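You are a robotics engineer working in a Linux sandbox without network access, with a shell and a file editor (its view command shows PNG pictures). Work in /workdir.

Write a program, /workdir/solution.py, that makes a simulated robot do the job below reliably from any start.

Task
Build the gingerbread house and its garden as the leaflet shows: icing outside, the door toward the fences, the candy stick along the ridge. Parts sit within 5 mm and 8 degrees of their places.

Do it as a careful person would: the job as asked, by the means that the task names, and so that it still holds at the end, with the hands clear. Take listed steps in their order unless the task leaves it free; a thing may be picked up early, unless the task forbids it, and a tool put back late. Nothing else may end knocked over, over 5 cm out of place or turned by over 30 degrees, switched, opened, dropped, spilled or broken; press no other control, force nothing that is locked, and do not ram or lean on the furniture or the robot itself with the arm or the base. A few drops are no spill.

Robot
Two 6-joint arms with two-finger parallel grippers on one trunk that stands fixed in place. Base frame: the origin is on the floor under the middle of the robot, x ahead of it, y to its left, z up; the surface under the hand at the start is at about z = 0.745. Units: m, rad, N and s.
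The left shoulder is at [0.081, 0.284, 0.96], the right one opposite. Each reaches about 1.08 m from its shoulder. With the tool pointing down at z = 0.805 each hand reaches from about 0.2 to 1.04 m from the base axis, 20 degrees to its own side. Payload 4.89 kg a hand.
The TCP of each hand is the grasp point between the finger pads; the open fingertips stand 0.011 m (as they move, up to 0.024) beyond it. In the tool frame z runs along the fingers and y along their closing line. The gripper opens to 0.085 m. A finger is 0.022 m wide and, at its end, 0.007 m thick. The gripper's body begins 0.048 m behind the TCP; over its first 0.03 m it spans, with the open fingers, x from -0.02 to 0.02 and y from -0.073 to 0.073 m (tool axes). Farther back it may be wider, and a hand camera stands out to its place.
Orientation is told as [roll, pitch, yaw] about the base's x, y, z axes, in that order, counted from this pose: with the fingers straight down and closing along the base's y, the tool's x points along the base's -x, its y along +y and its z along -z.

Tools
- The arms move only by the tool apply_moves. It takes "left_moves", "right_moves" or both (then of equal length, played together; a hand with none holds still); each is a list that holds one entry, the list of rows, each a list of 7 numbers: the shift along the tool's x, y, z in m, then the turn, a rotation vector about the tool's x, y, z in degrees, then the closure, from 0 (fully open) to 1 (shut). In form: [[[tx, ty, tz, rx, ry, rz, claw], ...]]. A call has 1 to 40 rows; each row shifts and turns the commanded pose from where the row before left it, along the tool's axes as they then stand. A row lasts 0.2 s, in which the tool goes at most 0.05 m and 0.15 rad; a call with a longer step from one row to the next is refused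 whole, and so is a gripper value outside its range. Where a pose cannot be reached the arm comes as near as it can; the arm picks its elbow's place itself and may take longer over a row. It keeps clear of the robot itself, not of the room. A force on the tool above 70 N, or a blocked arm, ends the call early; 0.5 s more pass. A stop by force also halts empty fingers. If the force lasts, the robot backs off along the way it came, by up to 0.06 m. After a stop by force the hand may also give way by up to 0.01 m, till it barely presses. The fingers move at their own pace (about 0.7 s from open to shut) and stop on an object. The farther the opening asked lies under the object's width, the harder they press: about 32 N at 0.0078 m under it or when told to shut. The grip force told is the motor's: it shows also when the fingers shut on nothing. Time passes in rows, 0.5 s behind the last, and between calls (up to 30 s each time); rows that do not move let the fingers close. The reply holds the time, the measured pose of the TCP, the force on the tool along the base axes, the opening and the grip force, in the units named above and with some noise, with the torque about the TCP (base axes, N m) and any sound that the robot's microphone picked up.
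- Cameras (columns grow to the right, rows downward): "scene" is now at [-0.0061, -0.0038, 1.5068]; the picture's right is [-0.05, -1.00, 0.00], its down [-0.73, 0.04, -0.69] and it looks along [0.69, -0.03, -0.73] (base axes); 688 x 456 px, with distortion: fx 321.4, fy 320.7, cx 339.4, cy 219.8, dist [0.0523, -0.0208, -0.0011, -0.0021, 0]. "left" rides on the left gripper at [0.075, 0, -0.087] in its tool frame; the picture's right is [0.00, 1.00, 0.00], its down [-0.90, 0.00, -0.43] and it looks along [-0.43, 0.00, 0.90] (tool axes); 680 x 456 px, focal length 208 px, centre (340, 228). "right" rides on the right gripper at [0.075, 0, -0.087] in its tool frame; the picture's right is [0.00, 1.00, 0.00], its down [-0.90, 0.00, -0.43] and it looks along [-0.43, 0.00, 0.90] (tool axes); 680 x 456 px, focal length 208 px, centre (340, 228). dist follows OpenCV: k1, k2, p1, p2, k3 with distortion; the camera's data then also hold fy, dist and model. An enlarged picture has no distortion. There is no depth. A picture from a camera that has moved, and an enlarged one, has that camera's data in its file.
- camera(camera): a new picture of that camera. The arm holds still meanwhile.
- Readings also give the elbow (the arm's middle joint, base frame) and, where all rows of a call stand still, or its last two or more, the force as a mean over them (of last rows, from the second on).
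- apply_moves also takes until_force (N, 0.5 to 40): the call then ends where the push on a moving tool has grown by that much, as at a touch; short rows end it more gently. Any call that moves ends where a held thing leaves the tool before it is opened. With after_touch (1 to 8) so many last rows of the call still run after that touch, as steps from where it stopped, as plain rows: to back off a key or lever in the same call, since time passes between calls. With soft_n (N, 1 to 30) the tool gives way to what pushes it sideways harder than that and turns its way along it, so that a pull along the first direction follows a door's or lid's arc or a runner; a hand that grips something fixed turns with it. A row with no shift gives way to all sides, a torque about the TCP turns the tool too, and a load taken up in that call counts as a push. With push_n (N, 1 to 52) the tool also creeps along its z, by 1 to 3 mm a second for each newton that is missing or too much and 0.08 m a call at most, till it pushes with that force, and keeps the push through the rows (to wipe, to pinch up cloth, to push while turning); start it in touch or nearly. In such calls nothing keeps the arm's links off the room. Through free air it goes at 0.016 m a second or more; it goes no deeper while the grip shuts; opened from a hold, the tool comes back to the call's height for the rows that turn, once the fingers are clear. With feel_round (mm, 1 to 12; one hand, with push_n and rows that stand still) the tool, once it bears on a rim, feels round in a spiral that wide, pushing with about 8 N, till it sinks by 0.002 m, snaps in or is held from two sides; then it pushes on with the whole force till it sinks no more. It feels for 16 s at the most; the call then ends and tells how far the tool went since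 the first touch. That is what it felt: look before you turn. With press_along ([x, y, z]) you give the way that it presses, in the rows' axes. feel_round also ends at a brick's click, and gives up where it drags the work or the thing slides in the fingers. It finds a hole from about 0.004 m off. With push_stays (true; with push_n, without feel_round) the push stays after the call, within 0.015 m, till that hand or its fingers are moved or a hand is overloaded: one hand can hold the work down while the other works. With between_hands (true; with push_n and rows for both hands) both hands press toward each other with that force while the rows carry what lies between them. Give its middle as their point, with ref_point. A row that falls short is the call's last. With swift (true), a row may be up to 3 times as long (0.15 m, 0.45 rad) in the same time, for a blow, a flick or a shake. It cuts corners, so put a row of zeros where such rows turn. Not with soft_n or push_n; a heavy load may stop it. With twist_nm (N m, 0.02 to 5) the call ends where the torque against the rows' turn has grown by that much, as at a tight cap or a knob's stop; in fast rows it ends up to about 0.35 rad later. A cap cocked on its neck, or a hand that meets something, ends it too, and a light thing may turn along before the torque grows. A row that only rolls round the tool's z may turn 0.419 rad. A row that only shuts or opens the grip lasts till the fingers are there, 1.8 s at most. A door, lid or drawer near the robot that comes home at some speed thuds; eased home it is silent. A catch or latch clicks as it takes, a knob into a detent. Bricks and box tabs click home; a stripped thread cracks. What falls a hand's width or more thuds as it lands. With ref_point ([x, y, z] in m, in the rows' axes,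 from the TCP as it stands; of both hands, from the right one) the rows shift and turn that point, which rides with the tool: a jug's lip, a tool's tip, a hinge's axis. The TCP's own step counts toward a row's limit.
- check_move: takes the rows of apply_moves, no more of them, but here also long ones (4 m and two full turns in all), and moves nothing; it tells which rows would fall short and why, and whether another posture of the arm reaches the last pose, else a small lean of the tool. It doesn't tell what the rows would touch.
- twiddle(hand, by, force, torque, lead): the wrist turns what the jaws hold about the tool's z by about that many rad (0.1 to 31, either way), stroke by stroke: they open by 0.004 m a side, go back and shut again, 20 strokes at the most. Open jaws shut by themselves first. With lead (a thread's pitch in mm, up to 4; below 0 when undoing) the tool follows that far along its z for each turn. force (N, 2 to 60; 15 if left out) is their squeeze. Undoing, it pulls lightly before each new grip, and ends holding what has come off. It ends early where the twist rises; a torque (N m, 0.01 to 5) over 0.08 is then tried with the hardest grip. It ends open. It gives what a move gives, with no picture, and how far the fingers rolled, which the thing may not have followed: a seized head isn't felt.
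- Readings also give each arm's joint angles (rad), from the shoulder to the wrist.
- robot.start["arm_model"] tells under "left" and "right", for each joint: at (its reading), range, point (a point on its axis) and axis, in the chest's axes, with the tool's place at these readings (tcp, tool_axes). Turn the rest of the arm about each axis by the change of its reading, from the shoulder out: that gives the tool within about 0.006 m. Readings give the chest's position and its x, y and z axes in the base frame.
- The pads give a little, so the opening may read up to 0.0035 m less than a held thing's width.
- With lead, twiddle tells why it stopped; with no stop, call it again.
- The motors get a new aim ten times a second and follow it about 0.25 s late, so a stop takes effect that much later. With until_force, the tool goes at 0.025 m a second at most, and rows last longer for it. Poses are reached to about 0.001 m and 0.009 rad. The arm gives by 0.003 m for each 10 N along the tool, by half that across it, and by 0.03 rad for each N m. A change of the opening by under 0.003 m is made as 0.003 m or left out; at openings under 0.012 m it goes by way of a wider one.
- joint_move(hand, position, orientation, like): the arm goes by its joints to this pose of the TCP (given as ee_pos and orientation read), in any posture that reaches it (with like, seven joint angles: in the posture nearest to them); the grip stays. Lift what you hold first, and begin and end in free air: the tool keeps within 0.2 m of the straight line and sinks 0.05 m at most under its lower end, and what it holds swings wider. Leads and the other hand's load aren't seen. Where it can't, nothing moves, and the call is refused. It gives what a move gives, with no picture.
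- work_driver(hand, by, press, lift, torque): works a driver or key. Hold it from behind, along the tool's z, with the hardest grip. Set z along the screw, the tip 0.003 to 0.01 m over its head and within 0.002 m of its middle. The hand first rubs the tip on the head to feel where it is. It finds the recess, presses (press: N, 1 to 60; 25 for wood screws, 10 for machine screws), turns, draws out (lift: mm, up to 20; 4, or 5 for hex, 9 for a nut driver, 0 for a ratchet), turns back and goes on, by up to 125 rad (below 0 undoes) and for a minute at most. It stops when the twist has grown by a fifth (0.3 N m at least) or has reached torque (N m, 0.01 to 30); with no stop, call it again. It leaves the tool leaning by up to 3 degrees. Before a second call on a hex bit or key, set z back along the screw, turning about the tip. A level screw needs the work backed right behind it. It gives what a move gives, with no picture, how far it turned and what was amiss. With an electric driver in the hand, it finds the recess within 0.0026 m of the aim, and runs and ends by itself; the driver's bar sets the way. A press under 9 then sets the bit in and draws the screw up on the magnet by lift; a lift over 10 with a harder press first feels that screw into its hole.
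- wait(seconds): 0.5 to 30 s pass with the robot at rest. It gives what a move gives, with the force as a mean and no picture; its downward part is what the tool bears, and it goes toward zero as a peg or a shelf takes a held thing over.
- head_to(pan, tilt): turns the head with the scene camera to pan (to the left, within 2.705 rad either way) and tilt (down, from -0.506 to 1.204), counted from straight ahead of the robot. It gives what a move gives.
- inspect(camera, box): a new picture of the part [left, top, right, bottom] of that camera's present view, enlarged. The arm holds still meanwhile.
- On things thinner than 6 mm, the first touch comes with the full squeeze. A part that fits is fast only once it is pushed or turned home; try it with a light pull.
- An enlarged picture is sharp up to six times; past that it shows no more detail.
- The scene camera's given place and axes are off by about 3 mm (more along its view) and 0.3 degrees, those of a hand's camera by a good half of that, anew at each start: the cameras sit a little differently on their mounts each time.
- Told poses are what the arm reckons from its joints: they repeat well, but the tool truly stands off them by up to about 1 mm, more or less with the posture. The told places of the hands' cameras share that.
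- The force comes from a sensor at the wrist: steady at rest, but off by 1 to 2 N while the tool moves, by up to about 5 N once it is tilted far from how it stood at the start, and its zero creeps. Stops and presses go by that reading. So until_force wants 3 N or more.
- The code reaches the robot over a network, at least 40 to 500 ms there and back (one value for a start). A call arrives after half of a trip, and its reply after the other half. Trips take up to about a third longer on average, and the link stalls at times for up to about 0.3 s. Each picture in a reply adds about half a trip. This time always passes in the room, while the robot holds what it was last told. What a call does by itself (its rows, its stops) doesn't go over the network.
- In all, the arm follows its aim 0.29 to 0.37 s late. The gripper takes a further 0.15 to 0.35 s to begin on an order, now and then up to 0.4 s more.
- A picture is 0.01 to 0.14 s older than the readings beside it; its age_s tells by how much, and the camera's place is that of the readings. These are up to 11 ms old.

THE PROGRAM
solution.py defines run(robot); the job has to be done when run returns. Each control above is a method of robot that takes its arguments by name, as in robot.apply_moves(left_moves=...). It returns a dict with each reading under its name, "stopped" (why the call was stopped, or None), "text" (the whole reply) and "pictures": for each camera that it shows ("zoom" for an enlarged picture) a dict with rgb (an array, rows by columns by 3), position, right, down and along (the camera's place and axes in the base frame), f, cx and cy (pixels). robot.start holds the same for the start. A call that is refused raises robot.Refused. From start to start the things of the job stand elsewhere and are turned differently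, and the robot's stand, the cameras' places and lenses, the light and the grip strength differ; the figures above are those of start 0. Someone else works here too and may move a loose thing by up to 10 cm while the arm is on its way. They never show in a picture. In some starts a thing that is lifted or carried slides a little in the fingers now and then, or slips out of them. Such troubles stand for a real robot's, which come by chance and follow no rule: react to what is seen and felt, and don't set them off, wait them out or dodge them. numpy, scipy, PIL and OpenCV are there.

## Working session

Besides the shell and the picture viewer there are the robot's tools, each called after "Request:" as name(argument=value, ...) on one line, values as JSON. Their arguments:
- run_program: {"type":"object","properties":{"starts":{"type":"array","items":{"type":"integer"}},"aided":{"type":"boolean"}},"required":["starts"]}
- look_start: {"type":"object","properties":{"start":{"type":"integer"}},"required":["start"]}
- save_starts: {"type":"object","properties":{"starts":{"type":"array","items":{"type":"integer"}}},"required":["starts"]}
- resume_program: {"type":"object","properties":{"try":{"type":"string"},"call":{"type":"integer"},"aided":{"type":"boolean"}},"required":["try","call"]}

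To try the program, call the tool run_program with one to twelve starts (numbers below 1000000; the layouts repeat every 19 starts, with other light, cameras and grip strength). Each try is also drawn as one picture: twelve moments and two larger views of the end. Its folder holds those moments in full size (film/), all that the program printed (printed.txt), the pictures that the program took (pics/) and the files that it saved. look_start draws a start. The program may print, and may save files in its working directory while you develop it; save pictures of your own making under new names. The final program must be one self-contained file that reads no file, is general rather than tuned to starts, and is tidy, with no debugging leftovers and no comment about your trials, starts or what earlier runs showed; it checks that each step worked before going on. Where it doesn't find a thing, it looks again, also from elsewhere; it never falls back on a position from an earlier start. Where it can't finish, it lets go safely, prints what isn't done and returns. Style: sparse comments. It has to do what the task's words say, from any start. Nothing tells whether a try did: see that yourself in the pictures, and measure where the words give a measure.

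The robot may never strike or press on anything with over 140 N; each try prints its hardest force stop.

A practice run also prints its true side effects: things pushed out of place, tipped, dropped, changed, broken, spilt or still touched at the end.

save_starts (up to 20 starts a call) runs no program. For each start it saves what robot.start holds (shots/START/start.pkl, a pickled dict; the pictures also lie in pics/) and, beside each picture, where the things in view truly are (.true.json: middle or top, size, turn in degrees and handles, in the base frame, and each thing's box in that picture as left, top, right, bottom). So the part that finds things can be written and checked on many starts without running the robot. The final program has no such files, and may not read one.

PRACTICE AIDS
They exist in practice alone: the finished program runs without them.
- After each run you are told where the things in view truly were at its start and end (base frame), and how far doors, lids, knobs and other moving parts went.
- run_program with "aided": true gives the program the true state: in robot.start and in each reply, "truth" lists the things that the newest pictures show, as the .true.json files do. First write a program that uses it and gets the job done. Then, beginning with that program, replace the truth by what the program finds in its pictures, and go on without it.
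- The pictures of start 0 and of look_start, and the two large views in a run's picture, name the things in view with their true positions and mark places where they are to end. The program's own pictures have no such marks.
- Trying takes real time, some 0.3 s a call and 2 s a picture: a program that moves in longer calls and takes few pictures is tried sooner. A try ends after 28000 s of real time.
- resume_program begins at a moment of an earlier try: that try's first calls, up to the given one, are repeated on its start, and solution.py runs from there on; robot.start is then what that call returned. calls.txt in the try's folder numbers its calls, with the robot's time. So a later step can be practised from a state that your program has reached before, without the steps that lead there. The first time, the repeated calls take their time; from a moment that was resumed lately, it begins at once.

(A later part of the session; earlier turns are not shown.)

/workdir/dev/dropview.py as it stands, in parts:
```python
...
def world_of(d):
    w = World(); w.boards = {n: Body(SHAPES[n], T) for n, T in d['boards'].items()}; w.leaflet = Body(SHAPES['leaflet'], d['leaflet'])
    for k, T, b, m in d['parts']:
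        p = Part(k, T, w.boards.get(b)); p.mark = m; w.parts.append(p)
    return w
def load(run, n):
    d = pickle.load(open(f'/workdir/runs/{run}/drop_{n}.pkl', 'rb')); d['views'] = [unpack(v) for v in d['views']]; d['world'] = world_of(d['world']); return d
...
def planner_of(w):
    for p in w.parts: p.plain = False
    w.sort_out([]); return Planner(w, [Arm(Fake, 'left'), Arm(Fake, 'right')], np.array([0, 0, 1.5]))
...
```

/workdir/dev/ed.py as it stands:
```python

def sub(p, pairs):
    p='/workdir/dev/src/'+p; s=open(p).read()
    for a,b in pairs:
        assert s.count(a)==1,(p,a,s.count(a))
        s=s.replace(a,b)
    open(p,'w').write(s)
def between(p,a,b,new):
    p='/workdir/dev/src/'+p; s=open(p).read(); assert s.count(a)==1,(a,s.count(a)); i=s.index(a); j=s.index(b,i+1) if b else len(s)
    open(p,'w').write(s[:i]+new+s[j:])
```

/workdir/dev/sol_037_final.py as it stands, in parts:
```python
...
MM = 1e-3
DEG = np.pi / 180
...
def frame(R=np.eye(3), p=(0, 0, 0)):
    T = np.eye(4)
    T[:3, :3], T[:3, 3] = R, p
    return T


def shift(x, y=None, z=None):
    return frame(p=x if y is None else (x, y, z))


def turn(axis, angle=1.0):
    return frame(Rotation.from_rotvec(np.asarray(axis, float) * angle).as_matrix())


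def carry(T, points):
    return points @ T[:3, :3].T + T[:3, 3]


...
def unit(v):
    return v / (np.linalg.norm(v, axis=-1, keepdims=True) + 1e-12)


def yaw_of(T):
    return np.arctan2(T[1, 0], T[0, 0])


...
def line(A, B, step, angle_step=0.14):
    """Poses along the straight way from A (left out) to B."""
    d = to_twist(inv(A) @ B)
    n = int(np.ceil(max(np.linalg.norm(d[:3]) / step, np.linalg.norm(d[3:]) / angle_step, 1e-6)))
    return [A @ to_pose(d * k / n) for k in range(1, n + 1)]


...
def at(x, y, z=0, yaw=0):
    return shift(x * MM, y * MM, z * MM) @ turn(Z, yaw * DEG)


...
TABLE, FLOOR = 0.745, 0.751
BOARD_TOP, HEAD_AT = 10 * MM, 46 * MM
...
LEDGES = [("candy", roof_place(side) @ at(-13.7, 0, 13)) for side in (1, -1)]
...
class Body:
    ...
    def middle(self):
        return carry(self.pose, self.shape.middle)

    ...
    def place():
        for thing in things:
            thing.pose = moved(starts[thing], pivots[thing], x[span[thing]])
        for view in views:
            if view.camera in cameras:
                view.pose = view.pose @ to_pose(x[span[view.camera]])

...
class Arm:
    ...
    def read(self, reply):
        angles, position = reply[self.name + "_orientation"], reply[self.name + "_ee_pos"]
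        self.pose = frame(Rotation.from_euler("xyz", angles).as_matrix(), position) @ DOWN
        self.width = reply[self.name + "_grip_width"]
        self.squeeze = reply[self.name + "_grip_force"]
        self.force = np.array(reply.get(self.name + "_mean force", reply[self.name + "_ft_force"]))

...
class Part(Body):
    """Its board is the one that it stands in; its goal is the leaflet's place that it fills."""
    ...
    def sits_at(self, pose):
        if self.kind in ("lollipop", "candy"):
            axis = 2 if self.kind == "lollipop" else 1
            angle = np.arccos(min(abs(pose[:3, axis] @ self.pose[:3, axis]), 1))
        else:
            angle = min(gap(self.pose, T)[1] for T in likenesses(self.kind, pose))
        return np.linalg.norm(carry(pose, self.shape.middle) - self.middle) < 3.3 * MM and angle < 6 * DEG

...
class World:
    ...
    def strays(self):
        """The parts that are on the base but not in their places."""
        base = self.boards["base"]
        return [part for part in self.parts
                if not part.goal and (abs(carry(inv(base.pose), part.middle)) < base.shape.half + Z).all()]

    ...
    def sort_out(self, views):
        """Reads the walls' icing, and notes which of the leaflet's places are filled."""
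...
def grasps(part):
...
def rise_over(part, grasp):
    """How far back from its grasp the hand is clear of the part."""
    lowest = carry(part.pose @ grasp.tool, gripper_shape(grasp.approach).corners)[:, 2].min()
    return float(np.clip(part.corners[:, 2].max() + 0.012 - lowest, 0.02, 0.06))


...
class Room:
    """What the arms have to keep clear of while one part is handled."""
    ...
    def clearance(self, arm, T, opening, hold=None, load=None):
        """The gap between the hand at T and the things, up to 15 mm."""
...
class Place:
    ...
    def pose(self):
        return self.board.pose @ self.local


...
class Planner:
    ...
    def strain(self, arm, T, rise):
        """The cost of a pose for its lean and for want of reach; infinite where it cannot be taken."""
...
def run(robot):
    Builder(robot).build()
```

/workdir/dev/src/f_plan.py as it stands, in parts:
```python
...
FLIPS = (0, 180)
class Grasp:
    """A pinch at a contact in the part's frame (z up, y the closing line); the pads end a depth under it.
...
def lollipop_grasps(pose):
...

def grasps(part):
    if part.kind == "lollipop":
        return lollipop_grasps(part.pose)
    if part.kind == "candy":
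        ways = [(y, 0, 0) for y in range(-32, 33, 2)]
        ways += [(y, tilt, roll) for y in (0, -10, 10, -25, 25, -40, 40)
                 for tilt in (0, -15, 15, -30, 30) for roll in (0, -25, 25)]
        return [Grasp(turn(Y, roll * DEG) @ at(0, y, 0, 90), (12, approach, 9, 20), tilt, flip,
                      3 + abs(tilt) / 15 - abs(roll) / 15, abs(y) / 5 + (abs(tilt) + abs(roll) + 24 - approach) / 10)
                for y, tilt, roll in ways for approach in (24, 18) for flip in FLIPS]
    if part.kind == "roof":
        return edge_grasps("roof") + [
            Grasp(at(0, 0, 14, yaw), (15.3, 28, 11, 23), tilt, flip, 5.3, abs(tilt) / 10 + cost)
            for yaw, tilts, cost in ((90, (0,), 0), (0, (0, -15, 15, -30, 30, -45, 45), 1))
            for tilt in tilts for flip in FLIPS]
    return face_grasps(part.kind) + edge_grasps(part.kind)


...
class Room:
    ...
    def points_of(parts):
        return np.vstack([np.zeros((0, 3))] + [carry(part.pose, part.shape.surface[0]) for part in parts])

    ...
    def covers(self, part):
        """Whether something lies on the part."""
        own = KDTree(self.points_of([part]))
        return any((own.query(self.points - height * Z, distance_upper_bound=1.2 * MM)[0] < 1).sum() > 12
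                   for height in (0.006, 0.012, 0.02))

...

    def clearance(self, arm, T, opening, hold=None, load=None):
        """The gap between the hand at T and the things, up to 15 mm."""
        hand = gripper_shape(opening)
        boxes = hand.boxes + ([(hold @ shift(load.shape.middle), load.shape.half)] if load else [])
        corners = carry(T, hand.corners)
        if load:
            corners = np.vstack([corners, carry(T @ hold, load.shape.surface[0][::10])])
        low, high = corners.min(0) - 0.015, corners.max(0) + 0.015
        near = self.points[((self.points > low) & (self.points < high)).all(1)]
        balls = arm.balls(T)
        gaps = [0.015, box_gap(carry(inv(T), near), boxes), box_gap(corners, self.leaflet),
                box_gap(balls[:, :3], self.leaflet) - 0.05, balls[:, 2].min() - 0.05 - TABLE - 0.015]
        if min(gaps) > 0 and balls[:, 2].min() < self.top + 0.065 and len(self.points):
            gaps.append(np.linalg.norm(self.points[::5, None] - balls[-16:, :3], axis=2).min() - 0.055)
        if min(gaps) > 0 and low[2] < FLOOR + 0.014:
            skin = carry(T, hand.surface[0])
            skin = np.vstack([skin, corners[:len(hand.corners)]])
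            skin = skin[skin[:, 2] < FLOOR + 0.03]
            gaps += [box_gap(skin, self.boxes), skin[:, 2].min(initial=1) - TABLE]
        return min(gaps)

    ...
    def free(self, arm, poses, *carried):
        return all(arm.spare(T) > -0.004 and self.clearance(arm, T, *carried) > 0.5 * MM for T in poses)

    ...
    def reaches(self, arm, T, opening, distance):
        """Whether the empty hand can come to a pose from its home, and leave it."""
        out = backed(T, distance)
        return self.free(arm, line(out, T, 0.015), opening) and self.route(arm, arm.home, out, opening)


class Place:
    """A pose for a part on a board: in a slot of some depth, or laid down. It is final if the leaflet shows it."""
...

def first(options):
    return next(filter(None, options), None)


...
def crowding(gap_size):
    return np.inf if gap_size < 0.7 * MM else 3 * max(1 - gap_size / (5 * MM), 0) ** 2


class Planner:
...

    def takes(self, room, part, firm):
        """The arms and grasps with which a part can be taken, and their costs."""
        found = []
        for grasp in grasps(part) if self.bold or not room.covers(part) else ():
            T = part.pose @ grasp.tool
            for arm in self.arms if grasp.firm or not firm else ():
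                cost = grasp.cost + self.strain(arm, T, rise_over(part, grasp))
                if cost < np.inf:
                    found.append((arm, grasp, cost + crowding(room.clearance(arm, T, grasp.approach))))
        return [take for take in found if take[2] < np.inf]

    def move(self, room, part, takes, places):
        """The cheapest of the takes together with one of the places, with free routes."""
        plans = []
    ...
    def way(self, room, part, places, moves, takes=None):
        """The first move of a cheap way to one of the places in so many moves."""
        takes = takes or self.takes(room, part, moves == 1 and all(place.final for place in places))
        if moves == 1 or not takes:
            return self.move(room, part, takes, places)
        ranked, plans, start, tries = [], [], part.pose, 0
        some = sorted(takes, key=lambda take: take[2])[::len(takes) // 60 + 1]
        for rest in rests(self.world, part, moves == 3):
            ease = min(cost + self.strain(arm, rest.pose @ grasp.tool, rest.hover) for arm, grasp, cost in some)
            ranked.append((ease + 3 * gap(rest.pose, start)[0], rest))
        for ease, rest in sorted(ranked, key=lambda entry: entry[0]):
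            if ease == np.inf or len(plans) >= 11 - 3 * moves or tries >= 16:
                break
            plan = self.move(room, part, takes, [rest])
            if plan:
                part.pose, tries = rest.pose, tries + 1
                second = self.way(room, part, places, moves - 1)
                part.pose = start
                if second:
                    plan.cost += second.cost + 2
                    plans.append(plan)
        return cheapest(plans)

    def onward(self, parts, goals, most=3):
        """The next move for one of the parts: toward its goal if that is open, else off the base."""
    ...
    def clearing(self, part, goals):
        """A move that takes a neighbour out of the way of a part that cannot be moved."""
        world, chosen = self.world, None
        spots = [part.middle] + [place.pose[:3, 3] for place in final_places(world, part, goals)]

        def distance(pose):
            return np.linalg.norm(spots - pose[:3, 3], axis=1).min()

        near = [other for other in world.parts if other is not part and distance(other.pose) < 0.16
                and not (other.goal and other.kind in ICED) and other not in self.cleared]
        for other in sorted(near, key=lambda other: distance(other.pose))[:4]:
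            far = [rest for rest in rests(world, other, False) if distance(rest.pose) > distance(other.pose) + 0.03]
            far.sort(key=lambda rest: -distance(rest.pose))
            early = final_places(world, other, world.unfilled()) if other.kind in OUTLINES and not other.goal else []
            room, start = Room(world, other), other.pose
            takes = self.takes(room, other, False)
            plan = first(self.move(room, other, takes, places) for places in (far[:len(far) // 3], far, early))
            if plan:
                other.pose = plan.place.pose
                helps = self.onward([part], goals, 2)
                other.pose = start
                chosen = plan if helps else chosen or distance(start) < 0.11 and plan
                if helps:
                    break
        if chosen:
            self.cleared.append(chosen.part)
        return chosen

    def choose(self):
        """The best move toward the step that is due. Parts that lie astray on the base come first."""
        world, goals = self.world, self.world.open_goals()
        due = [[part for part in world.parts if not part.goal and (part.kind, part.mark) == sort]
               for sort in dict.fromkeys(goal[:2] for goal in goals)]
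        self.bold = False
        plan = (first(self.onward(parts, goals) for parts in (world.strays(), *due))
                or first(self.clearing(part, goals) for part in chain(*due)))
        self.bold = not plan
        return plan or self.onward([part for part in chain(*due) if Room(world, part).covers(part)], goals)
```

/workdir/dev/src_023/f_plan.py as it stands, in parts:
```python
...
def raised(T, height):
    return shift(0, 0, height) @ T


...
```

```bash
cd /workdir; cat > dev/mc_eval.py <<'EOF'
exec(open('/workdir/dev/mc.py').read().split('import mujoco')[0])
L=sum((pickle.load(open(f'/workdir/dev/mc{k}.pkl','rb')) for k in (0,1)),[])
def case(n):
    f,i,E=L[n]; w=world_of(pickle.load(open(f,'rb'))); p=w.parts[i]; p.pose,p.board=E,None
    return w,p,planner_of(w)
def where(w,p):
    n,b=min(w.boards.items(),key=lambda nb:abs(carry(inv(nb[1].pose),p.middle)[:2]).max())
    T=inv(b.pose)@p.pose
    return f'{n} {(carry(T,p.shape.middle)/MM).round()} axis {T[:3,1 if p.kind=="candy" else 2].round(2)}'
if __name__=='__main__':
    kind=sys.argv[1]; ns=[n for n in range(len(L)) if world_of(pickle.load(open(L[n][0],'rb'))).parts[L[n][1]].kind==kind]
    if len(sys.argv)>2: ns=eval(sys.argv[2])
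    bad=[]
    for n in ns:
        w,p,P=case(n)
        if p.goal: continue
        room=Room(w,p); P.bold=True; ok=0
        for g in grasps(p):
            T=p.pose@g.tool
            ok+=any(P.strain(a,T,rise_over(p,g))<np.inf and room.clearance(a,T,g.approach)>0.7*MM for a in P.arms)
            if ok>=3: break
        if ok<3: print(n,kind,ok,where(w,p),p.middle.round(3),flush=True); bad+=[n]*(not ok)
    print(kind,len(bad),'of',len(ns),bad)
EOF
sleep 15; ls -la dev/mc?.pkl; export OMP_NUM_THREADS=1 OPENBLAS_NUM_THREADS=1; time (timeout 400 python3 dev/mc_eval.py candy > /tmp/e_c.txt 2>&1 & timeout 400 python3 dev/mc_eval.py roof > /tmp/e_r.txt 2>&1; wait); cat /tmp/e_c.txt /tmp/e_r.txt
```

```text
-rw-r--r-- 1 agent agent 46744 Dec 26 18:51 dev/mc0.pkl
-rw-r--r-- 1 agent agent 47148 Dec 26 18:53 dev/mc1.pkl
14 candy 0 tray [11. 37.  6.] axis [-0.03  1.   -0.  ] [ 0.75 -0.31  0.76]
15 candy 0 base [26. 35. 93.] axis [-0.  1. -0.] [ 0.73 -0.05  0.84]
16 candy 0 base [81. 42. 16.] axis [-0.09  1.    0.  ] [ 0.74 -0.1   0.77]
17 candy 0 tray [-84.  30.   6.] axis [ 0.12  0.99 -0.  ] [ 0.74 -0.21  0.76]
18 candy 0 base [59. 43. 16.] axis [-0.03  1.    0.  ] [ 0.74 -0.08  0.77]
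19 candy 0 tray [46. 38.  6.] axis [0.08 1.   0.  ] [ 0.75 -0.34  0.76]
20 candy 0 tray [33. 39.  6.] axis [-0.15  0.99  0.  ] [ 0.75 -0.33  0.76]
21 candy 0 base [112.  47.  16.] axis [-0.1  1.   0. ] [ 0.74 -0.13  0.77]
50 candy 0 tray [-16.  84.   6.] axis [-0.95 -0.31 -0.  ] [ 0.7  -0.28  0.76]
51 candy 0 tray [-115.   88.    8.] axis [ 0.25 -0.97 -0.03] [ 0.7  -0.18  0.76]
52 candy 0 tray [-35.  97.   6.] axis [-0.89 -0.45 -0.  ] [ 0.71 -0.26  0.76]
53 candy 0 tray [93. 64.  6.] axis [-0.53  0.85 -0.  ] [ 0.69 -0.39  0.76]
54 candy 0 tray [-30.  96.   6.] axis [-0.95 -0.31 -0.  ] [ 0.71 -0.27  0.76]
55 candy 0 tray [11. 70.  6.] axis [-1.   -0.08 -0.  ] [ 0.69 -0.31  0.76]
56 candy 0 base [67. 16. 53.] axis [ 0.71  0.11 -0.7 ] [ 0.7  -0.08  0.8 ]
58 candy 0 tray [103.  45.   6.] axis [ 0.  1. -0.] [ 0.68 -0.4   0.76]
59 candy 0 base [69. 15. 52.] axis [ 0.71 -0.17 -0.68] [ 0.7  -0.08  0.8 ]
80 candy 0 tray [-137.  104.    0.] axis [-0.  1. -0.] [ 0.72 -0.21  0.75]
81 candy 0 tray [20. 58.  6.] axis [-0.07  1.    0.  ] [ 0.67 -0.37  0.76]
82 candy 0 tray [-45.  69.   6.] axis [ 0.19  0.98 -0.  ] [ 0.69 -0.3   0.76]
83 candy 0 tray [-140.  107.    0.] axis [ 0.12  0.99 -0.  ] [ 0.72 -0.21  0.75]
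84 candy 0 tray [-137.  101.    0.] axis [ 0.02  1.   -0.  ] [ 0.72 -0.21  0.75]
85 candy 0 base [144.   9.   1.] axis [ 0.15  0.99 -0.  ] [ 0.7  -0.2   0.75]
86 candy 0 tray [-137.  106.    0.] axis [-0.01  1.   -0.  ] [ 0.72 -0.21  0.75]
87 candy 0 tray [-111.   59.    6.] axis [-0.14  0.99 -0.  ] [ 0.67 -0.24  0.76]
89 candy 0 tray [-29.  48.   6.] axis [-0.03  1.   -0.  ] [ 0.66 -0.32  0.76]
110 candy 0 tray [48. 40.  6.] axis [-0.26  0.97  0.  ] [ 0.73 -0.45  0.76]
113 candy 0 tray [-136.   16.   -0.] axis [-0. -1.  0.] [ 0.68 -0.27  0.75]
117 candy 0 tray [-46.  44.   6.] axis [-1.   0.1 -0. ] [ 0.72 -0.36  0.76]
118 candy 0 base [-27.  37.  93.] axis [ 0.  1. -0.] [ 0.71 -0.13  0.84]
119 candy 0 tray [-51.  53.   6.] axis [-0.96  0.29 -0.  ] [ 0.73 -0.35  0.76]
140 candy 0 tray [-5. 16.  6.] axis [-0.96  0.29 -0.  ] [ 0.68 -0.26  0.76]
141 candy 0 base [-39. 135.   0.] axis [ 0.99  0.15 -0.  ] [ 0.65 -0.12  0.75]
142 candy 0 base [-26.  60.  94.] axis [-0.04  1.   -0.04] [ 0.65 -0.05  0.84]
143 candy 0 base [-27.  73.  93.] axis [-0.1   0.99 -0.1 ] [ 0.65 -0.06  0.84]
145 candy 0 tray [60. 37.  6.] axis [-0.18  0.98  0.  ] [ 0.71 -0.32  0.76]
146 candy 0 base [-52. 123.   6.] axis [ 0.96 -0.24 -0.11] [ 0.67 -0.11  0.76]
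147 candy 0 base [-75. 120.   0.] axis [ 1.    0.09 -0.  ] [ 0.69 -0.11  0.75]
148 candy 0 tray [24. 91.  6.] axis [ 0.76 -0.65 -0.  ] [ 0.76 -0.28  0.76]
149 candy 0 tray [52. 34.  6.] axis [-0.5   0.87 -0.  ] [ 0.71 -0.31  0.76]
175 candy 0 tray [-107.   79.    8.] axis [ 0.3  -0.95 -0.03] [ 0.76 -0.3   0.76]
176 candy 0 tray [-94.  76.   6.] axis [ 0.07 -1.   -0.  ] [ 0.75 -0.31  0.76]
177 candy 0 base [107.   8.  28.] axis [ 0.84  0.22 -0.5 ] [ 0.75 -0.22  0.78]
181 candy 0 tray [-141.   64.    4.] axis [ 0.17 -0.98  0.08] [ 0.74 -0.26  0.76]
182 candy 0 base [121.  36.  16.] axis [ 0.96 -0.29 -0.  ] [ 0.78 -0.24  0.77]
183 candy 0 tray [-89. -54.   8.] axis [ 0.78  0.62 -0.03] [ 0.62 -0.31  0.76]
188 candy 0 tray [26. 49.  6.] axis [ 0.99 -0.15 -0.  ] [ 0.73 -0.43  0.76]
190 candy 0 base [106.  31.  30.] axis [-0.84 -0.03  0.54] [ 0.78 -0.23  0.78]
191 candy 0 tray [-130.  139.   12.] axis [-0.94  0.33  0.12] [ 0.82 -0.27  0.76]
192 candy 0 tray [57. 53.  6.] axis [ 0.83 -0.56 -0.  ] [ 0.73 -0.46  0.76]
214 candy 0 tray [-6. 37.  6.] axis [-0.08  1.   -0.  ] [ 0.75 -0.37  0.76]
215 candy 0 base [-27.  49.  93.] axis [-0.  1. -0.] [ 0.78 -0.13  0.84]
217 candy 0 tray [-17.  28.   6.] axis [-1.    0.04 -0.  ] [ 0.74 -0.36  0.76]
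219 candy 0 base [26. 40. 93.] axis [-0.01  1.   -0.01] [ 0.73 -0.12  0.84]
221 candy 0 base [  4. 130.  -0.] axis [ 0.94  0.35 -0.  ] [ 0.75 -0.21  0.75]
244 candy 0 base [-107.  133.    7.] axis [0.65 0.76 0.09] [ 0.73 -0.2   0.76]
245 candy 0 base [-125.  124.    1.] axis [ 0.97 -0.25 -0.  ] [ 0.75 -0.2   0.75]
246 candy 0 tray [-120.  -61.    9.] axis [ 0.99  0.12 -0.05] [ 0.63 -0.23  0.76]
248 candy 0 tray [-56.   4.   6.] axis [ 0.23  0.97 -0.  ] [ 0.69 -0.3   0.76]
249 candy 0 tray [-6. 20.  6.] axis [ 0.57  0.82 -0.  ] [ 0.7  -0.35  0.76]
251 candy 0 tray [-11.  25.   6.] axis [0.35 0.94 0.  ] [ 0.71 -0.34  0.76]
253 candy 0 tray [-119.   51.    6.] axis [0.03 1.   0.  ] [ 0.74 -0.24  0.76]
274 candy 0 tray [-145.   67.    5.] axis [ 0.41 -0.91  0.1 ] [ 0.74 -0.21  0.76]
277 candy 0 tray [11. 54.  6.] axis [-0.97  0.26  0.  ] [ 0.74 -0.37  0.76]
279 candy 0 base [152. -79.  -0.] axis [0.35 0.94 0.  ] [ 0.65 -0.2   0.75]
280 candy 0 tray [-148.   67.    5.] axis [ 0.35 -0.93  0.09] [ 0.74 -0.21  0.76]
282 candy 0 tray [-15.  82.   6.] axis [-0.98 -0.18  0.  ] [ 0.76 -0.34  0.76]
304 candy 0 tray [21. 51.  6.] axis [ 0.01  1.   -0.  ] [ 0.72 -0.37  0.76]
305 candy 0 base [144.  23.  -0.] axis [-0.14  0.99 -0.  ] [ 0.76 -0.2   0.75]
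306 candy 0 base [83. 21. 16.] axis [-0.05  1.   -0.  ] [ 0.76 -0.14  0.77]
307 candy 0 tray [103.  46.   6.] axis [ 0.  1. -0.] [ 0.71 -0.45  0.76]
309 candy 0 tray [-89.  50.   8.] axis [ 0.76  0.65 -0.03] [ 0.71 -0.26  0.76]
310 candy 0 base [26. 31. 93.] axis [0.01 1.   0.  ] [ 0.78 -0.08  0.84]
311 candy 0 tray [-1. 64.  6.] axis [0.13 0.99 0.  ] [ 0.73 -0.35  0.76]
312 candy 0 base [26. 33. 93.] axis [0.01 1.   0.  ] [ 0.78 -0.08  0.84]
313 candy 0 base [144.  18.  -0.] axis [-0.15  0.99 -0.  ] [ 0.75 -0.2   0.75]
343 candy 0 base [75. 21. 16.] axis [ 0.28  0.96 -0.  ] [ 0.76 -0.13  0.77]
344 candy 0 tray [-142.   54.    0.] axis [-0.11  0.99 -0.  ] [ 0.75 -0.22  0.75]
345 candy 2 tray [-96.  43.   6.] axis [-0.1   0.99 -0.  ] [ 0.73 -0.27  0.76]
346 candy 0 tray [28. 39.  6.] axis [-0.33  0.95  0.  ] [ 0.72 -0.39  0.76]
347 candy 0 base [155.   6.  -0.] axis [0.13 0.99 0.  ] [ 0.74 -0.21  0.75]
348 candy 0 tray [-98.  32.   6.] axis [-0.38  0.93  0.  ] [ 0.72 -0.26  0.76]
349 candy 0 tray [-137.   89.    0.] axis [ 0.  1. -0.] [ 0.79 -0.23  0.75]
350 candy 0 tray [-141.   47.    0.] axis [-0.08  1.   -0.  ] [ 0.74 -0.22  0.75]
351 candy 0 tray [13. 45.  6.] axis [-0.15  0.99  0.  ] [ 0.72 -0.38  0.76]
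372 candy 0 tray [-21.   7.   6.] axis [-0.03  1.   -0.  ] [ 0.66 -0.33  0.76]
373 candy 0 tray [-32.   9.   6.] axis [ 0.3   0.95 -0.  ] [ 0.66 -0.32  0.76]
374 candy 0 base [-26.  34.  93.] axis [-0.01 -1.    0.  ] [ 0.56 -0.08  0.84]
375 candy 0 tray [-136.  -36.   -0.] axis [ 0.  1. -0.] [ 0.61 -0.22  0.75]
376 candy 0 tray [-49.  -3.   6.] axis [0.05 1.   0.  ] [ 0.65 -0.3   0.76]
378 candy 0 base [-26.  20.  93.] axis [-0.01 -1.   -0.  ] [ 0.57 -0.08  0.84]
379 candy 0 tray [-108.  -21.    6.] axis [ 0.24  0.97 -0.  ] [ 0.63 -0.24  0.76]
407 candy 0 tray [86. 75.  6.] axis [-0.59  0.8   0.  ] [ 0.72 -0.43  0.76]
408 candy 0 tray [ 7. 55.  6.] axis [-0.99  0.15  0.  ] [ 0.69 -0.36  0.76]
409 candy 0 base [118.  29.  16.] axis [ 1.    0.02 -0.  ] [ 0.78 -0.18  0.77]
412 candy 0 tray [-33. 195.  -0.] axis [ 0.55 -0.84 -0.  ] [ 0.83 -0.31  0.75]
414 candy 0 tray [169. 418.   0.] axis [ 0.68 -0.74 -0.  ] [ 1.07 -0.49  0.75]
415 candy 0 base [26. 30. 93.] axis [-0.  1. -0.] [ 0.78 -0.09  0.84]
444 candy 0 base [ 102. -116.   12.] axis [0.52 0.83 0.22] [ 0.76 -0.14  0.76]
445 candy 0 base [  17. -121.   10.] axis [0.79 0.58 0.18] [ 0.67 -0.15  0.76]
446 candy 0 base [ -0.  10. 107.] axis [0.01 1.   0.  ] [ 0.65 -0.02  0.86]
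450 candy 0 base [  25. -115.   12.] axis [0.65 0.73 0.22] [ 0.68 -0.14  0.76]
451 candy 0 tray [28. 34.  6.] axis [-0.1  1.  -0. ] [ 0.68 -0.35  0.76]
452 candy 0 tray [-137.   77.   -0.] axis [-0.03  1.   -0.  ] [ 0.73 -0.18  0.75]
474 candy 0 tray [-34.  42.   6.] axis [-0.09  1.    0.  ] [ 0.69 -0.31  0.76]
475 candy 0 base [ 105. -121.    0.] axis [ 0.95  0.3  -0.  ] [ 0.75 -0.21  0.75]
478 candy 0 base [ 62. -56.  16.] axis [-0.94 -0.34 -0.  ] [ 0.73 -0.13  0.77]
479 candy 0 base [ 78. -68.  16.] axis [ 1.    0.03 -0.  ] [ 0.74 -0.15  0.77]
481 candy 0 base [27. 31. 93.] axis [ 0.  1. -0.] [ 0.72 -0.04  0.84]
482 candy 0 base [ -16. -110.   15.] axis [-0.04  0.99  0.11] [ 0.64 -0.16  0.77]
512 candy 0 tray [-14.  32.   6.] axis [-0.7   0.72 -0.  ] [ 0.72 -0.35  0.76]
514 candy 0 tray [-117.   27.    6.] axis [-0.07  1.    0.  ] [ 0.72 -0.24  0.76]
515 candy 0 tray [-139.   39.   -0.] axis [ 0.05 -1.    0.  ] [ 0.74 -0.22  0.75]
516 candy 0 tray [-143.   56.    6.] axis [-0.57 -0.81 -0.12] [ 0.76 -0.22  0.76]
520 candy 0 tray [-69.  59.   6.] axis [-1.    0.01  0.  ] [ 0.75 -0.3   0.76]
521 candy 0 base [149.  -4.   9.] axis [-0.58 -0.79  0.17] [ 0.73 -0.2   0.76]
candy 115 of 170 [14, 15, 16, 17, 18, 19, 20, 21, 50, 51, 52, 53, 54, 55, 56, 58, 59, 80, 81, 82, 83, 84, 85, 86, 87, 89, 110, 113, 117, 118, 119, 140, 141, 142, 143, 145, 146, 147, 148, 149, 175, 176, 177, 181, 182, 183, 188, 190, 191, 192, 214, 215, 217, 219, 221, 244, 245, 246, 248, 249, 251, 253, 274, 277, 279, 280, 282, 304, 305, 306, 307, 309, 310, 311, 312, 313, 343, 344, 346, 347, 348, 349, 350, 351, 372, 373, 374, 375, 376, 378, 379, 407, 408, 409, 412, 414, 415, 444, 445, 446, 450, 451, 452, 474, 475, 478, 479, 481, 482, 512, 514, 515, 516, 520, 521]
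2 roof 0 base [131.  48.  20.] axis [-0.6  0.  -0.8] [ 0.74 -0.15  0.77]
504 roof 0 base [141.  37.   6.] axis [-0.41  0.01 -0.91] [ 0.77 -0.19  0.76]
roof 2 of 144 [2, 504]
real	3m7.156s
user	3m20.700s
sys	0m0.295s
```

```bash
cd /workdir; python3 - <<'EOF'
p='/workdir/dev/mc_eval.py'; s=open(p).read()
s=s.replace("p.pose,p.board=E,None\n","""p.pose,p.board=E,None
    if p.kind=='candy':
        y=E[:3,1]; z=unit(Z-y*y[2]); p.pose=frame(np.c_[np.cross(y,z),y,z],E[:3,3])
        for k,T in LEDGES:
            if p.sits_at(w.boards['base'].pose@T@at(0,0)) or np.linalg.norm(carry(inv(w.boards['base'].pose@T),p.middle)[::2])<0.003: p.pose=w.boards['base'].pose@T@shift(0,carry(inv(w.boards['base'].pose@T),p.middle)[1],0)
""")
open(p,'w').write(s)
EOF
export OMP_NUM_THREADS=1 OPENBLAS_NUM_THREADS=1; time (timeout 400 python3 dev/mc_eval.py candy > /tmp/e_c.txt 2>&1 & timeout 400 python3 dev/mc_eval.py lollipop > /tmp/e_l.txt 2>&1; wait); cat /tmp/e_c.txt /tmp/e_l.txt
```

```text
16 candy 0 base [81. 42. 16.] axis [-0.09  1.    0.  ] [ 0.74 -0.1   0.77]
18 candy 0 base [59. 43. 16.] axis [-0.03  1.    0.  ] [ 0.74 -0.08  0.77]
80 candy 0 tray [-137.  104.    0.] axis [-0.  1. -0.] [ 0.72 -0.21  0.75]
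84 candy 0 tray [-137.  101.    0.] axis [ 0.02  1.   -0.  ] [ 0.72 -0.21  0.75]
85 candy 0 base [144.   9.   1.] axis [ 0.15  0.99 -0.  ] [ 0.7  -0.2   0.75]
113 candy 0 tray [-136.   16.   -0.] axis [-0. -1.  0.] [ 0.68 -0.27  0.75]
118 candy 0 base [-26.  37.  93.] axis [-0. -1.  0.] [ 0.71 -0.13  0.84]
141 candy 0 base [-39. 135.   0.] axis [ 0.99  0.15 -0.  ] [ 0.65 -0.12  0.75]
147 candy 0 base [-75. 120.   0.] axis [ 1.    0.09 -0.  ] [ 0.69 -0.11  0.75]
215 candy 0 base [-26.  49.  93.] axis [-0. -1.  0.] [ 0.78 -0.13  0.84]
221 candy 0 base [  4. 130.  -0.] axis [ 0.94  0.35 -0.  ] [ 0.75 -0.21  0.75]
305 candy 0 base [144.  23.  -0.] axis [-0.14  0.99 -0.  ] [ 0.76 -0.2   0.75]
306 candy 0 base [83. 21. 16.] axis [-0.05  1.   -0.  ] [ 0.76 -0.14  0.77]
313 candy 0 base [144.  18.  -0.] axis [-0.15  0.99 -0.  ] [ 0.75 -0.2   0.75]
343 candy 0 base [75. 21. 16.] axis [ 0.28  0.96 -0.  ] [ 0.76 -0.13  0.77]
344 candy 0 tray [-142.   54.    0.] axis [-0.11  0.99 -0.  ] [ 0.75 -0.22  0.75]
349 candy 0 tray [-137.   89.    0.] axis [ 0.  1. -0.] [ 0.79 -0.23  0.75]
350 candy 0 tray [-141.   47.    0.] axis [-0.08  1.   -0.  ] [ 0.74 -0.22  0.75]
375 candy 0 tray [-136.  -36.   -0.] axis [ 0.  1. -0.] [ 0.61 -0.22  0.75]
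452 candy 0 tray [-137.   77.   -0.] axis [-0.03  1.   -0.  ] [ 0.73 -0.18  0.75]
475 candy 0 base [ 105. -121.    0.] axis [ 0.95  0.3  -0.  ] [ 0.75 -0.21  0.75]
481 candy 0 base [26. 31. 93.] axis [-0.  1.  0.] [ 0.72 -0.04  0.84]
515 candy 0 tray [-139.   39.   -0.] axis [ 0.05 -1.    0.  ] [ 0.74 -0.22  0.75]
candy 23 of 170 [16, 18, 80, 84, 85, 113, 118, 141, 147, 215, 221, 305, 306, 313, 343, 344, 349, 350, 375, 452, 475, 481, 515]
28 lollipop 0 tray [-129.  -25.   17.] axis [-0.69 -0.41 -0.59] [ 0.69 -0.17  0.77]
60 lollipop 0 base [-89.  13.  39.] axis [-0.08  0.13 -0.99] [0.7  0.07 0.79]
62 lollipop 0 base [-67. -24.  39.] axis [ 0.1   0.12 -0.99] [0.66 0.05 0.79]
63 lollipop 0 rack [137. -58.  22.] axis [ 0.26  0.31 -0.91] [0.6  0.16 0.77]
123 lollipop 0 base [ 134. -165.    4.] axis [-0.84 -0.55  0.  ] [0.9  0.04 0.76]
162 lollipop 1 rack [215. 208.   5.] axis [ 1.   -0.07 -0.  ] [0.89 0.15 0.76]
226 lollipop 1 base [-178.  -26.   17.] axis [ 0.74 -0.2  -0.65] [ 0.93 -0.06  0.77]
227 lollipop 0 base [-167. -129.    4.] axis [0.27 0.96 0.  ] [0.93 0.05 0.76]
254 lollipop 0 base [100.  17.  39.] axis [ 0.14  0.07 -0.99] [ 0.54 -0.06  0.79]
255 lollipop 0 base [  69. -121.    3.] axis [-0.9   0.42  0.13] [0.59 0.07 0.75]
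429 lollipop 0 rack [95.  4. 28.] axis [-0.34  0.21 -0.91] [0.68 0.17 0.78]
523 lollipop 0 base [ 33. -28.  20.] axis [-0.92 -0.39  0.  ] [ 0.7  -0.08  0.77]
532 lollipop 0 base [-67.  28.  36.] axis [-0.31 -0.5  -0.81] [0.76 0.02 0.79]
lollipop 11 of 220 [28, 60, 62, 63, 123, 227, 254, 255, 429, 523, 532]
real	2m20.907s
user	4m0.493s
sys	0m0.236s
```

```bash
cd /workdir; cp -r dev/src dev/src_037; cat > /tmp/t3.py <<'EOF'
exec(open('/workdir/dev/ed.py').read())
between('f_plan.py','def grasps(part):','    if part.kind == "roof":\n        return edge_grasps','''def candy_grasps():
    ways = [(y, 0, 0, 3) for y in range(-32, 33, 2)]
    ways += [(y, tilt, roll, 3 + abs(tilt) / 15 - abs(roll) / 15) for y in (0, -10, 10, -25, 25, -40, 40)
             for tilt in (0, -15, 15, -30, 30) for roll in (0, -25, 25)]
    ways += [(y, 0, roll, 1.6) for y in range(-44, 45, 4) for roll in (0, -11, 11)]
    return [Grasp(turn(Y, roll * DEG) @ at(0, y, 0, 90), (12, approach, 9, 20), tilt, flip, depth,
                  abs(y) / 5 + (abs(tilt) + abs(roll) + 24 - approach) / 10 + 4 * (depth == 1.6))
            for y, tilt, roll, depth in ways for approach in (24, 18) for flip in FLIPS]


def pushers(part, heading):
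    """The shut fingers behind a part that they are to push along a heading."""
    corners = carry(turn(Z, -heading), part.corners)
    rear = corners[corners[:, 0] < corners[:, 0].min() + 0.004].mean(0)
    behind = inv(part.pose) @ turn(Z, heading) @ shift(corners[:, 0].min() - 0.016, *rear[1:])
    return [Grasp(behind @ at(0, y, 0, yaw), (3, 3, 0, 3), tilt, flip, depth, abs(y) / 3 + 3 - depth, False)
            for y in (0, -3, 3, -6, 6) for yaw in (0, 90) for tilt in (0, -20, 20) for flip in FLIPS
            for depth in (2.5, 0.5)]


def grasps(part):
    if part.kind == "lollipop":
        return lollipop_grasps(part.pose)
    if part.kind == "candy":
        return candy_grasps()
''')
sub('f_plan.py',[
('''def first(options):''','''class Push(Plan):
    """The part is pushed to the place."""


def first(options):'''),
('''    def clearance(self, arm, T, opening''','''    def glides(self, part, way):
        """Whether a part can be pushed so far without meeting anything or falling off what it lies on."""
        own, ground = self.points_of([part]), self.world.ground
        swept = own + np.linspace(0, 1, 13)[:, None, None] * way
        sunk = (ground(swept) - swept[..., 2] > 0.002).sum(1)
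        near = KDTree(swept.reshape(-1, 3)).query(self.points, distance_upper_bound=1.2 * MM)[0] < 1
        start, end = ground(part.middle + np.array([0 * way, way]))
        return sunk.max() <= sunk[0] + 0.02 * len(own) and not near.any() and end > start - 0.007

    def clearance(self, arm, T, opening'''),
('''    def takes(self, room, part, firm):
        """The arms and grasps with which a part can be taken, and their costs."""
        found = []
        for grasp in grasps(part) if self.bold or not room.covers(part) else ():
            T = part.pose @ grasp.tool
            for arm in self.arms if grasp.firm or not firm else ():
''','''    def takes(self, room, part, options):
        """The arms and grasps with which a part can be taken, and their costs."""
        found = []
        for grasp in options if self.bold or not room.covers(part) else ():
            T = part.pose @ grasp.tool
            for arm in self.arms:
'''),
('''        takes = takes or self.takes(room, part, moves == 1 and all(place.final for place in places))
''','''        last = moves == 1 and all(place.final for place in places)
        takes = takes or self.takes(room, part, [grasp for grasp in grasps(part) if grasp.firm or not last])
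'''),
('takes = self.takes(room, other, False)','takes = self.takes(room, other, grasps(other))'),
('''    def choose(self):''','''    def push(self, part):
        """A short push that brings a hemmed-in part to where it can be taken."""
        room, start, base = Room(self.world, part), part.pose, self.world.boards["base"]
        if part.board or part.corners[:, 2].min() > FLOOR + BOARD_TOP + 0.005 or self.takes(room, part, grasps(part)):
            return None
        lengthwise = start[:2, 1 if part.kind == "candy" else 2]
        headings = [np.arctan2(*lengthwise[::-1])] + [yaw_of(board.pose) for board in self.world.boards.values()]
        headings = [heading + quarter * np.pi / 2 for heading in headings for quarter in range(4)]
        behind = lru_cache(lambda heading: self.takes(room, part, pushers(part, heading)))
        for distance in (0.025, 0.05, 0.08, 0.12):
            for heading in headings:
                way = turn(Z, heading)[:3, 0] * distance
                end = shift(way) @ start
                for arm, grasp, cost in sorted(behind(heading), key=lambda take: take[2]) * room.glides(part, way):
                    T, stop = start @ grasp.tool, end @ grasp.tool
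                    if (room.free(arm, line(T, stop, 0.01), grasp.width)
                            and room.reaches(arm, T, grasp.width, 0.03) and room.reaches(arm, stop, grasp.width, 0.03)):
                        pushed = Part(part.kind, end)
                        if len(self.takes(room, pushed, grasps(pushed))) > 3:
                            return Push(arm, part, grasp, Place(base, inv(base.pose) @ end, False), cost)
                        break
        return None

    def choose(self):'''),
('''        plan = (first(self.onward(parts, goals) for parts in (world.strays(), *due))
''','''        plan = (first(self.onward(parts, goals) for parts in (world.strays(), *due))
                or first(self.push(part) for part in chain(*due) if part.kind == "candy")
'''),
('''        self.bold = not plan
        return plan or self.onward([part for part in chain(*due) if Room(world, part).covers(part)], goals)''',
'''        self.bold = not plan
        return (plan or self.onward([part for part in chain(*due) if Room(world, part).covers(part)], goals)
                or first(self.push(part) for part in chain(*due, world.strays())))'''),
])
EOF
python3 /tmp/t3.py; sed -i 's/\* room.glides(part, way)/* bool(room.glides(part, way))/' dev/src/f_plan.py
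cat > dev/mc_plan.py <<'EOF'
exec(open('/workdir/dev/mc_eval.py').read().split("if __name__")[0])
for n in eval(sys.argv[1]):
    w,p,P=case(n); s=f'{n} {p.kind} {where(w,p)}'; t=time.time()
    for k in range(6):
        plan=P.choose()
        if not plan: s+=' NONE'; break
        s+=f' | {type(plan).__name__} {plan.part.kind} {plan.arm.name[0]} {plan.cost:.0f} '+('FINAL' if plan.place.final else f'{(plan.place.pose-plan.part.pose)[:2,3].round(3)}')
        plan.part.pose=plan.place.pose; plan.part.board=plan.place.board if plan.place.depth else None; w.sort_out([])
        if plan.part is p and plan.place.final: break
    print(s,f'[{time.time()-t:.0f}s]',flush=True)
EOF
export OMP_NUM_THREADS=1 OPENBLAS_NUM_THREADS=1; time (timeout 500 python3 dev/mc_plan.py "[16, 80, 85, 118, 141, 221, 306, 343, 349, 375, 475, 515]" > /tmp/p1.txt 2>&1 & timeout 500 python3 dev/mc_plan.py "[18,84,113,147,215,305,313,344,350,452,481]" > /tmp/p2.txt 2>&1; wait); cat /tmp/p1.txt /tmp/p2.txt
```

```text
16 candy base [81. 42. 16.] axis [-0.09  1.    0.  ] | Plan candy r 12 FINAL [32s]
80 candy tray [-137.  104.    0.] axis [-0.  1. -0.] | Plan candy r 15 FINAL [9s]
85 candy base [144.   9.   1.] axis [ 0.15  0.99 -0.  ] | Push candy l 5 [ 0.03 -0.01] | Plan candy r 10 FINAL [41s]
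118 candy base [-26.  37.  93.] axis [-0. -1.  0.] NONE [13s]
141 candy base [-39. 135.   0.] axis [ 0.99  0.15 -0.  ] | Push candy r 4 [-0.12 -0.01] | Plan candy l 7 FINAL [184s]
221 candy base [  4. 130.  -0.] axis [ 0.94  0.35 -0.  ] | Push candy r 4 [-0.03  0.  ] | Plan candy r 8 FINAL [52s]
306 candy base [83. 21. 16.] axis [-0.05  1.   -0.  ] | Plan candy r 8 FINAL [10s]
343 candy base [75. 21. 16.] axis [ 0.28  0.96 -0.  ] | Plan candy r 13 FINAL [22s]
349 candy tray [-137.   89.    0.] axis [ 0.  1. -0.] | Plan candy r 8 FINAL [4s]
375 candy tray [-136.  -36.   -0.] axis [ 0.  1. -0.] | Plan candy l 8 FINAL [7s]
475 candy base [ 105. -121.    0.] axis [ 0.95  0.3  -0.  ] | Plan candy l 15 FINAL [9s]
515 candy tray [-139.   39.   -0.] axis [ 0.05 -1.    0.  ] | Push candy r 1 [-0.03  0.  ] | Plan candy r 14 FINAL [38s]
18 candy base [59. 43. 16.] axis [-0.03  1.    0.  ] NONE [187s]
84 candy tray [-137.  101.    0.] axis [ 0.02  1.   -0.  ] | Push candy r 3 [ 0.03 -0.  ] | Plan candy r 7 FINAL [27s]
113 candy tray [-136.   16.   -0.] axis [-0. -1.  0.] | Plan candy l 8 FINAL [5s]
147 candy base [-75. 120.   0.] axis [ 1.    0.09 -0.  ] | Push candy l 1 [0.08 0.  ] | Plan candy r 7 FINAL [220s]
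215 candy base [-26.  49.  93.] axis [-0. -1.  0.] NONE [5s]
305 candy base [144.  23.  -0.] axis [-0.14  0.99 -0.  ] | Plan candy r 15 FINAL [9s]
313 candy base [144.  18.  -0.] axis [-0.15  0.99 -0.  ] | Plan candy l 15 FINAL [10s]
344 candy tray [-142.   54.    0.] axis [-0.11  0.99 -0.  ] | Push candy r 4 [ 0.03 -0.  ] | Plan candy r 13 FINAL [31s]
real	8m20.007s
user	15m9.823s
sys	0m0.181s
```

```bash
cd /workdir; cat > /tmp/t4.py <<'EOF'
exec(open('/workdir/dev/ed.py').read())
sub('f_plan.py',[
('''                if cost < np.inf:
                    found.append((arm, grasp, cost + crowding(room.clearance(arm, T, grasp.approach))))
        return [take for take in found if take[2] < np.inf]
''','''                if cost < np.inf:
                    cost += crowding(room.clearance(arm, T, grasp.approach))
                if cost < np.inf and room.clearance(arm, raised(T, 0.001), grasp.width) > 0:
                    found.append((arm, grasp, cost))
        return found
'''),
('''            for y in (0, -3, 3, -6, 6) for yaw in (0, 90) for tilt in (0, -20, 20) for flip in FLIPS
            for depth in (2.5, 0.5)]''','''            for y in (0, -3, 3, -6, 6) for flip in FLIPS for depth in (2.5, 0.5)
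            for yaw, tilt in ((0, 0), (0, -25), (0, 25), (0, -45), (90, 0), (90, -20), (90, 20))]'''),
])
EOF
python3 /tmp/t4.py; cat > /tmp/l.py <<'EOF'
exec(open('/workdir/dev/mc_eval.py').read().split("if __name__")[0])
for n in (118,215,481,15,310,374):
    w,p,P=case(n); room=Room(w,p); print(n,where(w,p),fmt(w.boards['base'].pose),p.pose[:3,2])
    R=[]
    for g in grasps(p):
        T=p.pose@g.tool; s=min(P.strain(a,T,rise_over(p,g)) for a in P.arms); c=room.clearance(P.arms[0],T,g.approach)
        if c>0.1*MM: R.append((round(c/MM,1),round(s,1),round(np.arccos(-T[2,2])/DEG),(g.contact/MM).round()[1],round(g.approach/MM)))
    print(len(R),[tuple(map(float,r)) for r in sorted(R,reverse=True)[:14]])
EOF
python3 /tmp/l.py; python3 - <<'EOF'
import cProfile,pstats
exec(open('/workdir/dev/mc_eval.py').read().split("if __name__")[0])
w,p,P=case(515)
cProfile.run('P.choose()','/tmp/prof'); pstats.Stats('/tmp/prof').sort_stats('tottime').print_stats(8)
EOF
```

```text
118 base [-26.  37.  93.] axis [-0. -1.  0.] [ 741.73 -104.29  750.73   -0.02   -0.04   93.29] [ 0.04 -0.71  0.71]
40 [(0.5, inf, 34.0, 20.0, 24.0), (0.5, inf, 34.0, 20.0, 18.0), (0.5, inf, 34.0, -20.0, 24.0), (0.5, inf, 34.0, -20.0, 18.0), (0.5, 0.9, 34.0, 20.0, 24.0), (0.5, 0.9, 34.0, 20.0, 18.0), (0.5, 0.9, 34.0, -20.0, 24.0), (0.5, 0.9, 34.0, -20.0, 18.0), (0.4, inf, 45.0, 22.0, 24.0), (0.4, inf, 45.0, 22.0, 18.0), (0.4, inf, 45.0, 20.0, 24.0), (0.4, inf, 45.0, 20.0, 18.0), (0.4, inf, 45.0, -18.0, 24.0), (0.4, inf, 45.0, -18.0, 18.0)]
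215 base [-26.  49.  93.] axis [-0. -1.  0.] [755.97 -78.8  751.17   0.02   0.01 178.49] [ 0.71 -0.02  0.71]
32 [(1.5, inf, 34.0, 32.0, 18.0), (1.5, inf, 34.0, 32.0, 18.0), (1.4, inf, 45.0, 32.0, 24.0), (1.4, inf, 45.0, 32.0, 24.0), (1.4, inf, 45.0, 32.0, 18.0), (1.4, inf, 45.0, 32.0, 18.0), (1.4, inf, 45.0, -8.0, 24.0), (1.4, inf, 45.0, -8.0, 24.0), (1.4, inf, 45.0, -8.0, 18.0), (1.4, inf, 45.0, -8.0, 18.0), (1.4, inf, 34.0, -8.0, 18.0), (1.4, inf, 34.0, -8.0, 18.0), (1.3, inf, 45.0, 32.0, 24.0), (1.3, inf, 45.0, 32.0, 24.0)]
481 base [26. 31. 93.] axis [-0.  1.  0.] [683.3  -62.59 750.77   0.02  -0.01 -16.25] [ 0.68 -0.2   0.71]
16 [(0.9, inf, 45.0, 25.0, 24.0), (0.9, inf, 45.0, 25.0, 24.0), (0.9, inf, 45.0, 25.0, 18.0), (0.9, inf, 45.0, 25.0, 18.0), (0.7, inf, 45.0, 26.0, 24.0), (0.7, inf, 45.0, 26.0, 24.0), (0.7, inf, 45.0, 26.0, 18.0), (0.7, inf, 45.0, 26.0, 18.0), (0.7, inf, 45.0, -14.0, 24.0), (0.7, inf, 45.0, -14.0, 24.0), (0.7, inf, 45.0, -14.0, 18.0), (0.7, inf, 45.0, -14.0, 18.0), (0.2, 2.1, 47.0, 25.0, 24.0), (0.2, 2.1, 47.0, 25.0, 24.0)]
15 base [26. 35. 93.] axis [-0.  1. -0.] [693.27 -19.69 751.21  -0.01   0.03 -89.98] [ 0.   -0.71  0.71]
32 [(1.2, inf, 34.0, 20.0, 24.0), (1.2, inf, 34.0, 20.0, 18.0), (1.2, 0.9, 34.0, 20.0, 24.0), (1.2, 0.9, 34.0, 20.0, 18.0), (1.2, 0.9, 34.0, -20.0, 24.0), (1.2, 0.9, 34.0, -20.0, 24.0), (1.1, inf, 45.0, 20.0, 24.0), (1.1, inf, 45.0, 20.0, 18.0), (1.1, inf, 45.0, -20.0, 24.0), (1.1, inf, 45.0, -20.0, 18.0), (1.1, 1.7, 45.0, 20.0, 24.0), (1.1, 1.7, 45.0, 20.0, 18.0), (1.1, 1.7, 45.0, -20.0, 24.0), (1.1, 1.7, 45.0, -20.0, 18.0)]
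310 base [26. 31. 93.] axis [0. 1. 0.] [751.87 -50.83 751.31   0.03   0.02 -97.34] [-0.09 -0.7   0.71]
44 [(1.1, 1.7, 45.0, 25.0, 24.0), (1.1, 1.7, 45.0, 25.0, 24.0), (1.1, 1.7, 45.0, 25.0, 18.0), (1.1, 1.7, 45.0, 25.0, 18.0), (0.6, 1.7, 45.0, 26.0, 24.0), (0.6, 1.7, 45.0, 26.0, 24.0), (0.6, 1.7, 45.0, 26.0, 18.0), (0.6, 1.7, 45.0, 26.0, 18.0), (0.6, 1.7, 45.0, -14.0, 24.0), (0.6, 1.7, 45.0, -14.0, 24.0), (0.6, 1.7, 45.0, -14.0, 18.0), (0.6, 1.7, 45.0, -14.0, 18.0), (0.6, 0.9, 34.0, -16.0, 24.0), (0.6, 0.9, 34.0, -16.0, 24.0)]
374 base [-26.  34.  93.] axis [-0. -1.  0.] [590.19 -53.18 751.51  -0.02  -0.02  88.44] [-0.02 -0.71  0.71]
24 [(1.0, 1.7, 45.0, -22.0, 24.0), (1.0, 1.7, 45.0, -22.0, 24.0), (0.9, 1.7, 45.0, 18.0, 24.0), (0.9, 1.7, 45.0, 18.0, 24.0), (0.9, 1.7, 45.0, 18.0, 18.0), (0.9, 1.7, 45.0, 18.0, 18.0), (0.9, 1.7, 45.0, -22.0, 18.0), (0.9, 1.7, 45.0, -22.0, 18.0), (0.6, 2.2, 52.0, -25.0, 24.0), (0.6, 2.2, 52.0, -25.0, 24.0), (0.6, 2.2, 52.0, -25.0, 18.0), (0.6, 2.2, 52.0, -25.0, 18.0), (0.6, 1.8, 47.0, -25.0, 24.0), (0.6, 1.8, 47.0, -25.0, 24.0)]
Sat Dec 26 19:12:33 2026    /tmp/prof

         55006210 function calls (55006202 primitive calls) in 117.009 seconds

   Ordered by: internal time
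   List reduced from 262 to 8 due to restriction <8>

   ncalls  tottime  percall  cumtime  percall filename:lineno(function)
  1941331   31.969    0.000   31.969    0.000 {method 'reduce' of 'numpy.ufunc' objects}
   895075   14.112    0.000   14.112    0.000 /workdir/dev/src/a_math.py:36(carry)
    19445   12.492    0.001   96.275    0.005 /workdir/dev/src/f_plan.py:173(clearance)
    76560   10.486    0.000   52.444    0.001 /workdir/dev/src/b_shapes.py:29(box_gap)
   197941    2.470    0.000    2.827    0.000 /workdir/dev/src/d_arm.py:35(axes)
```

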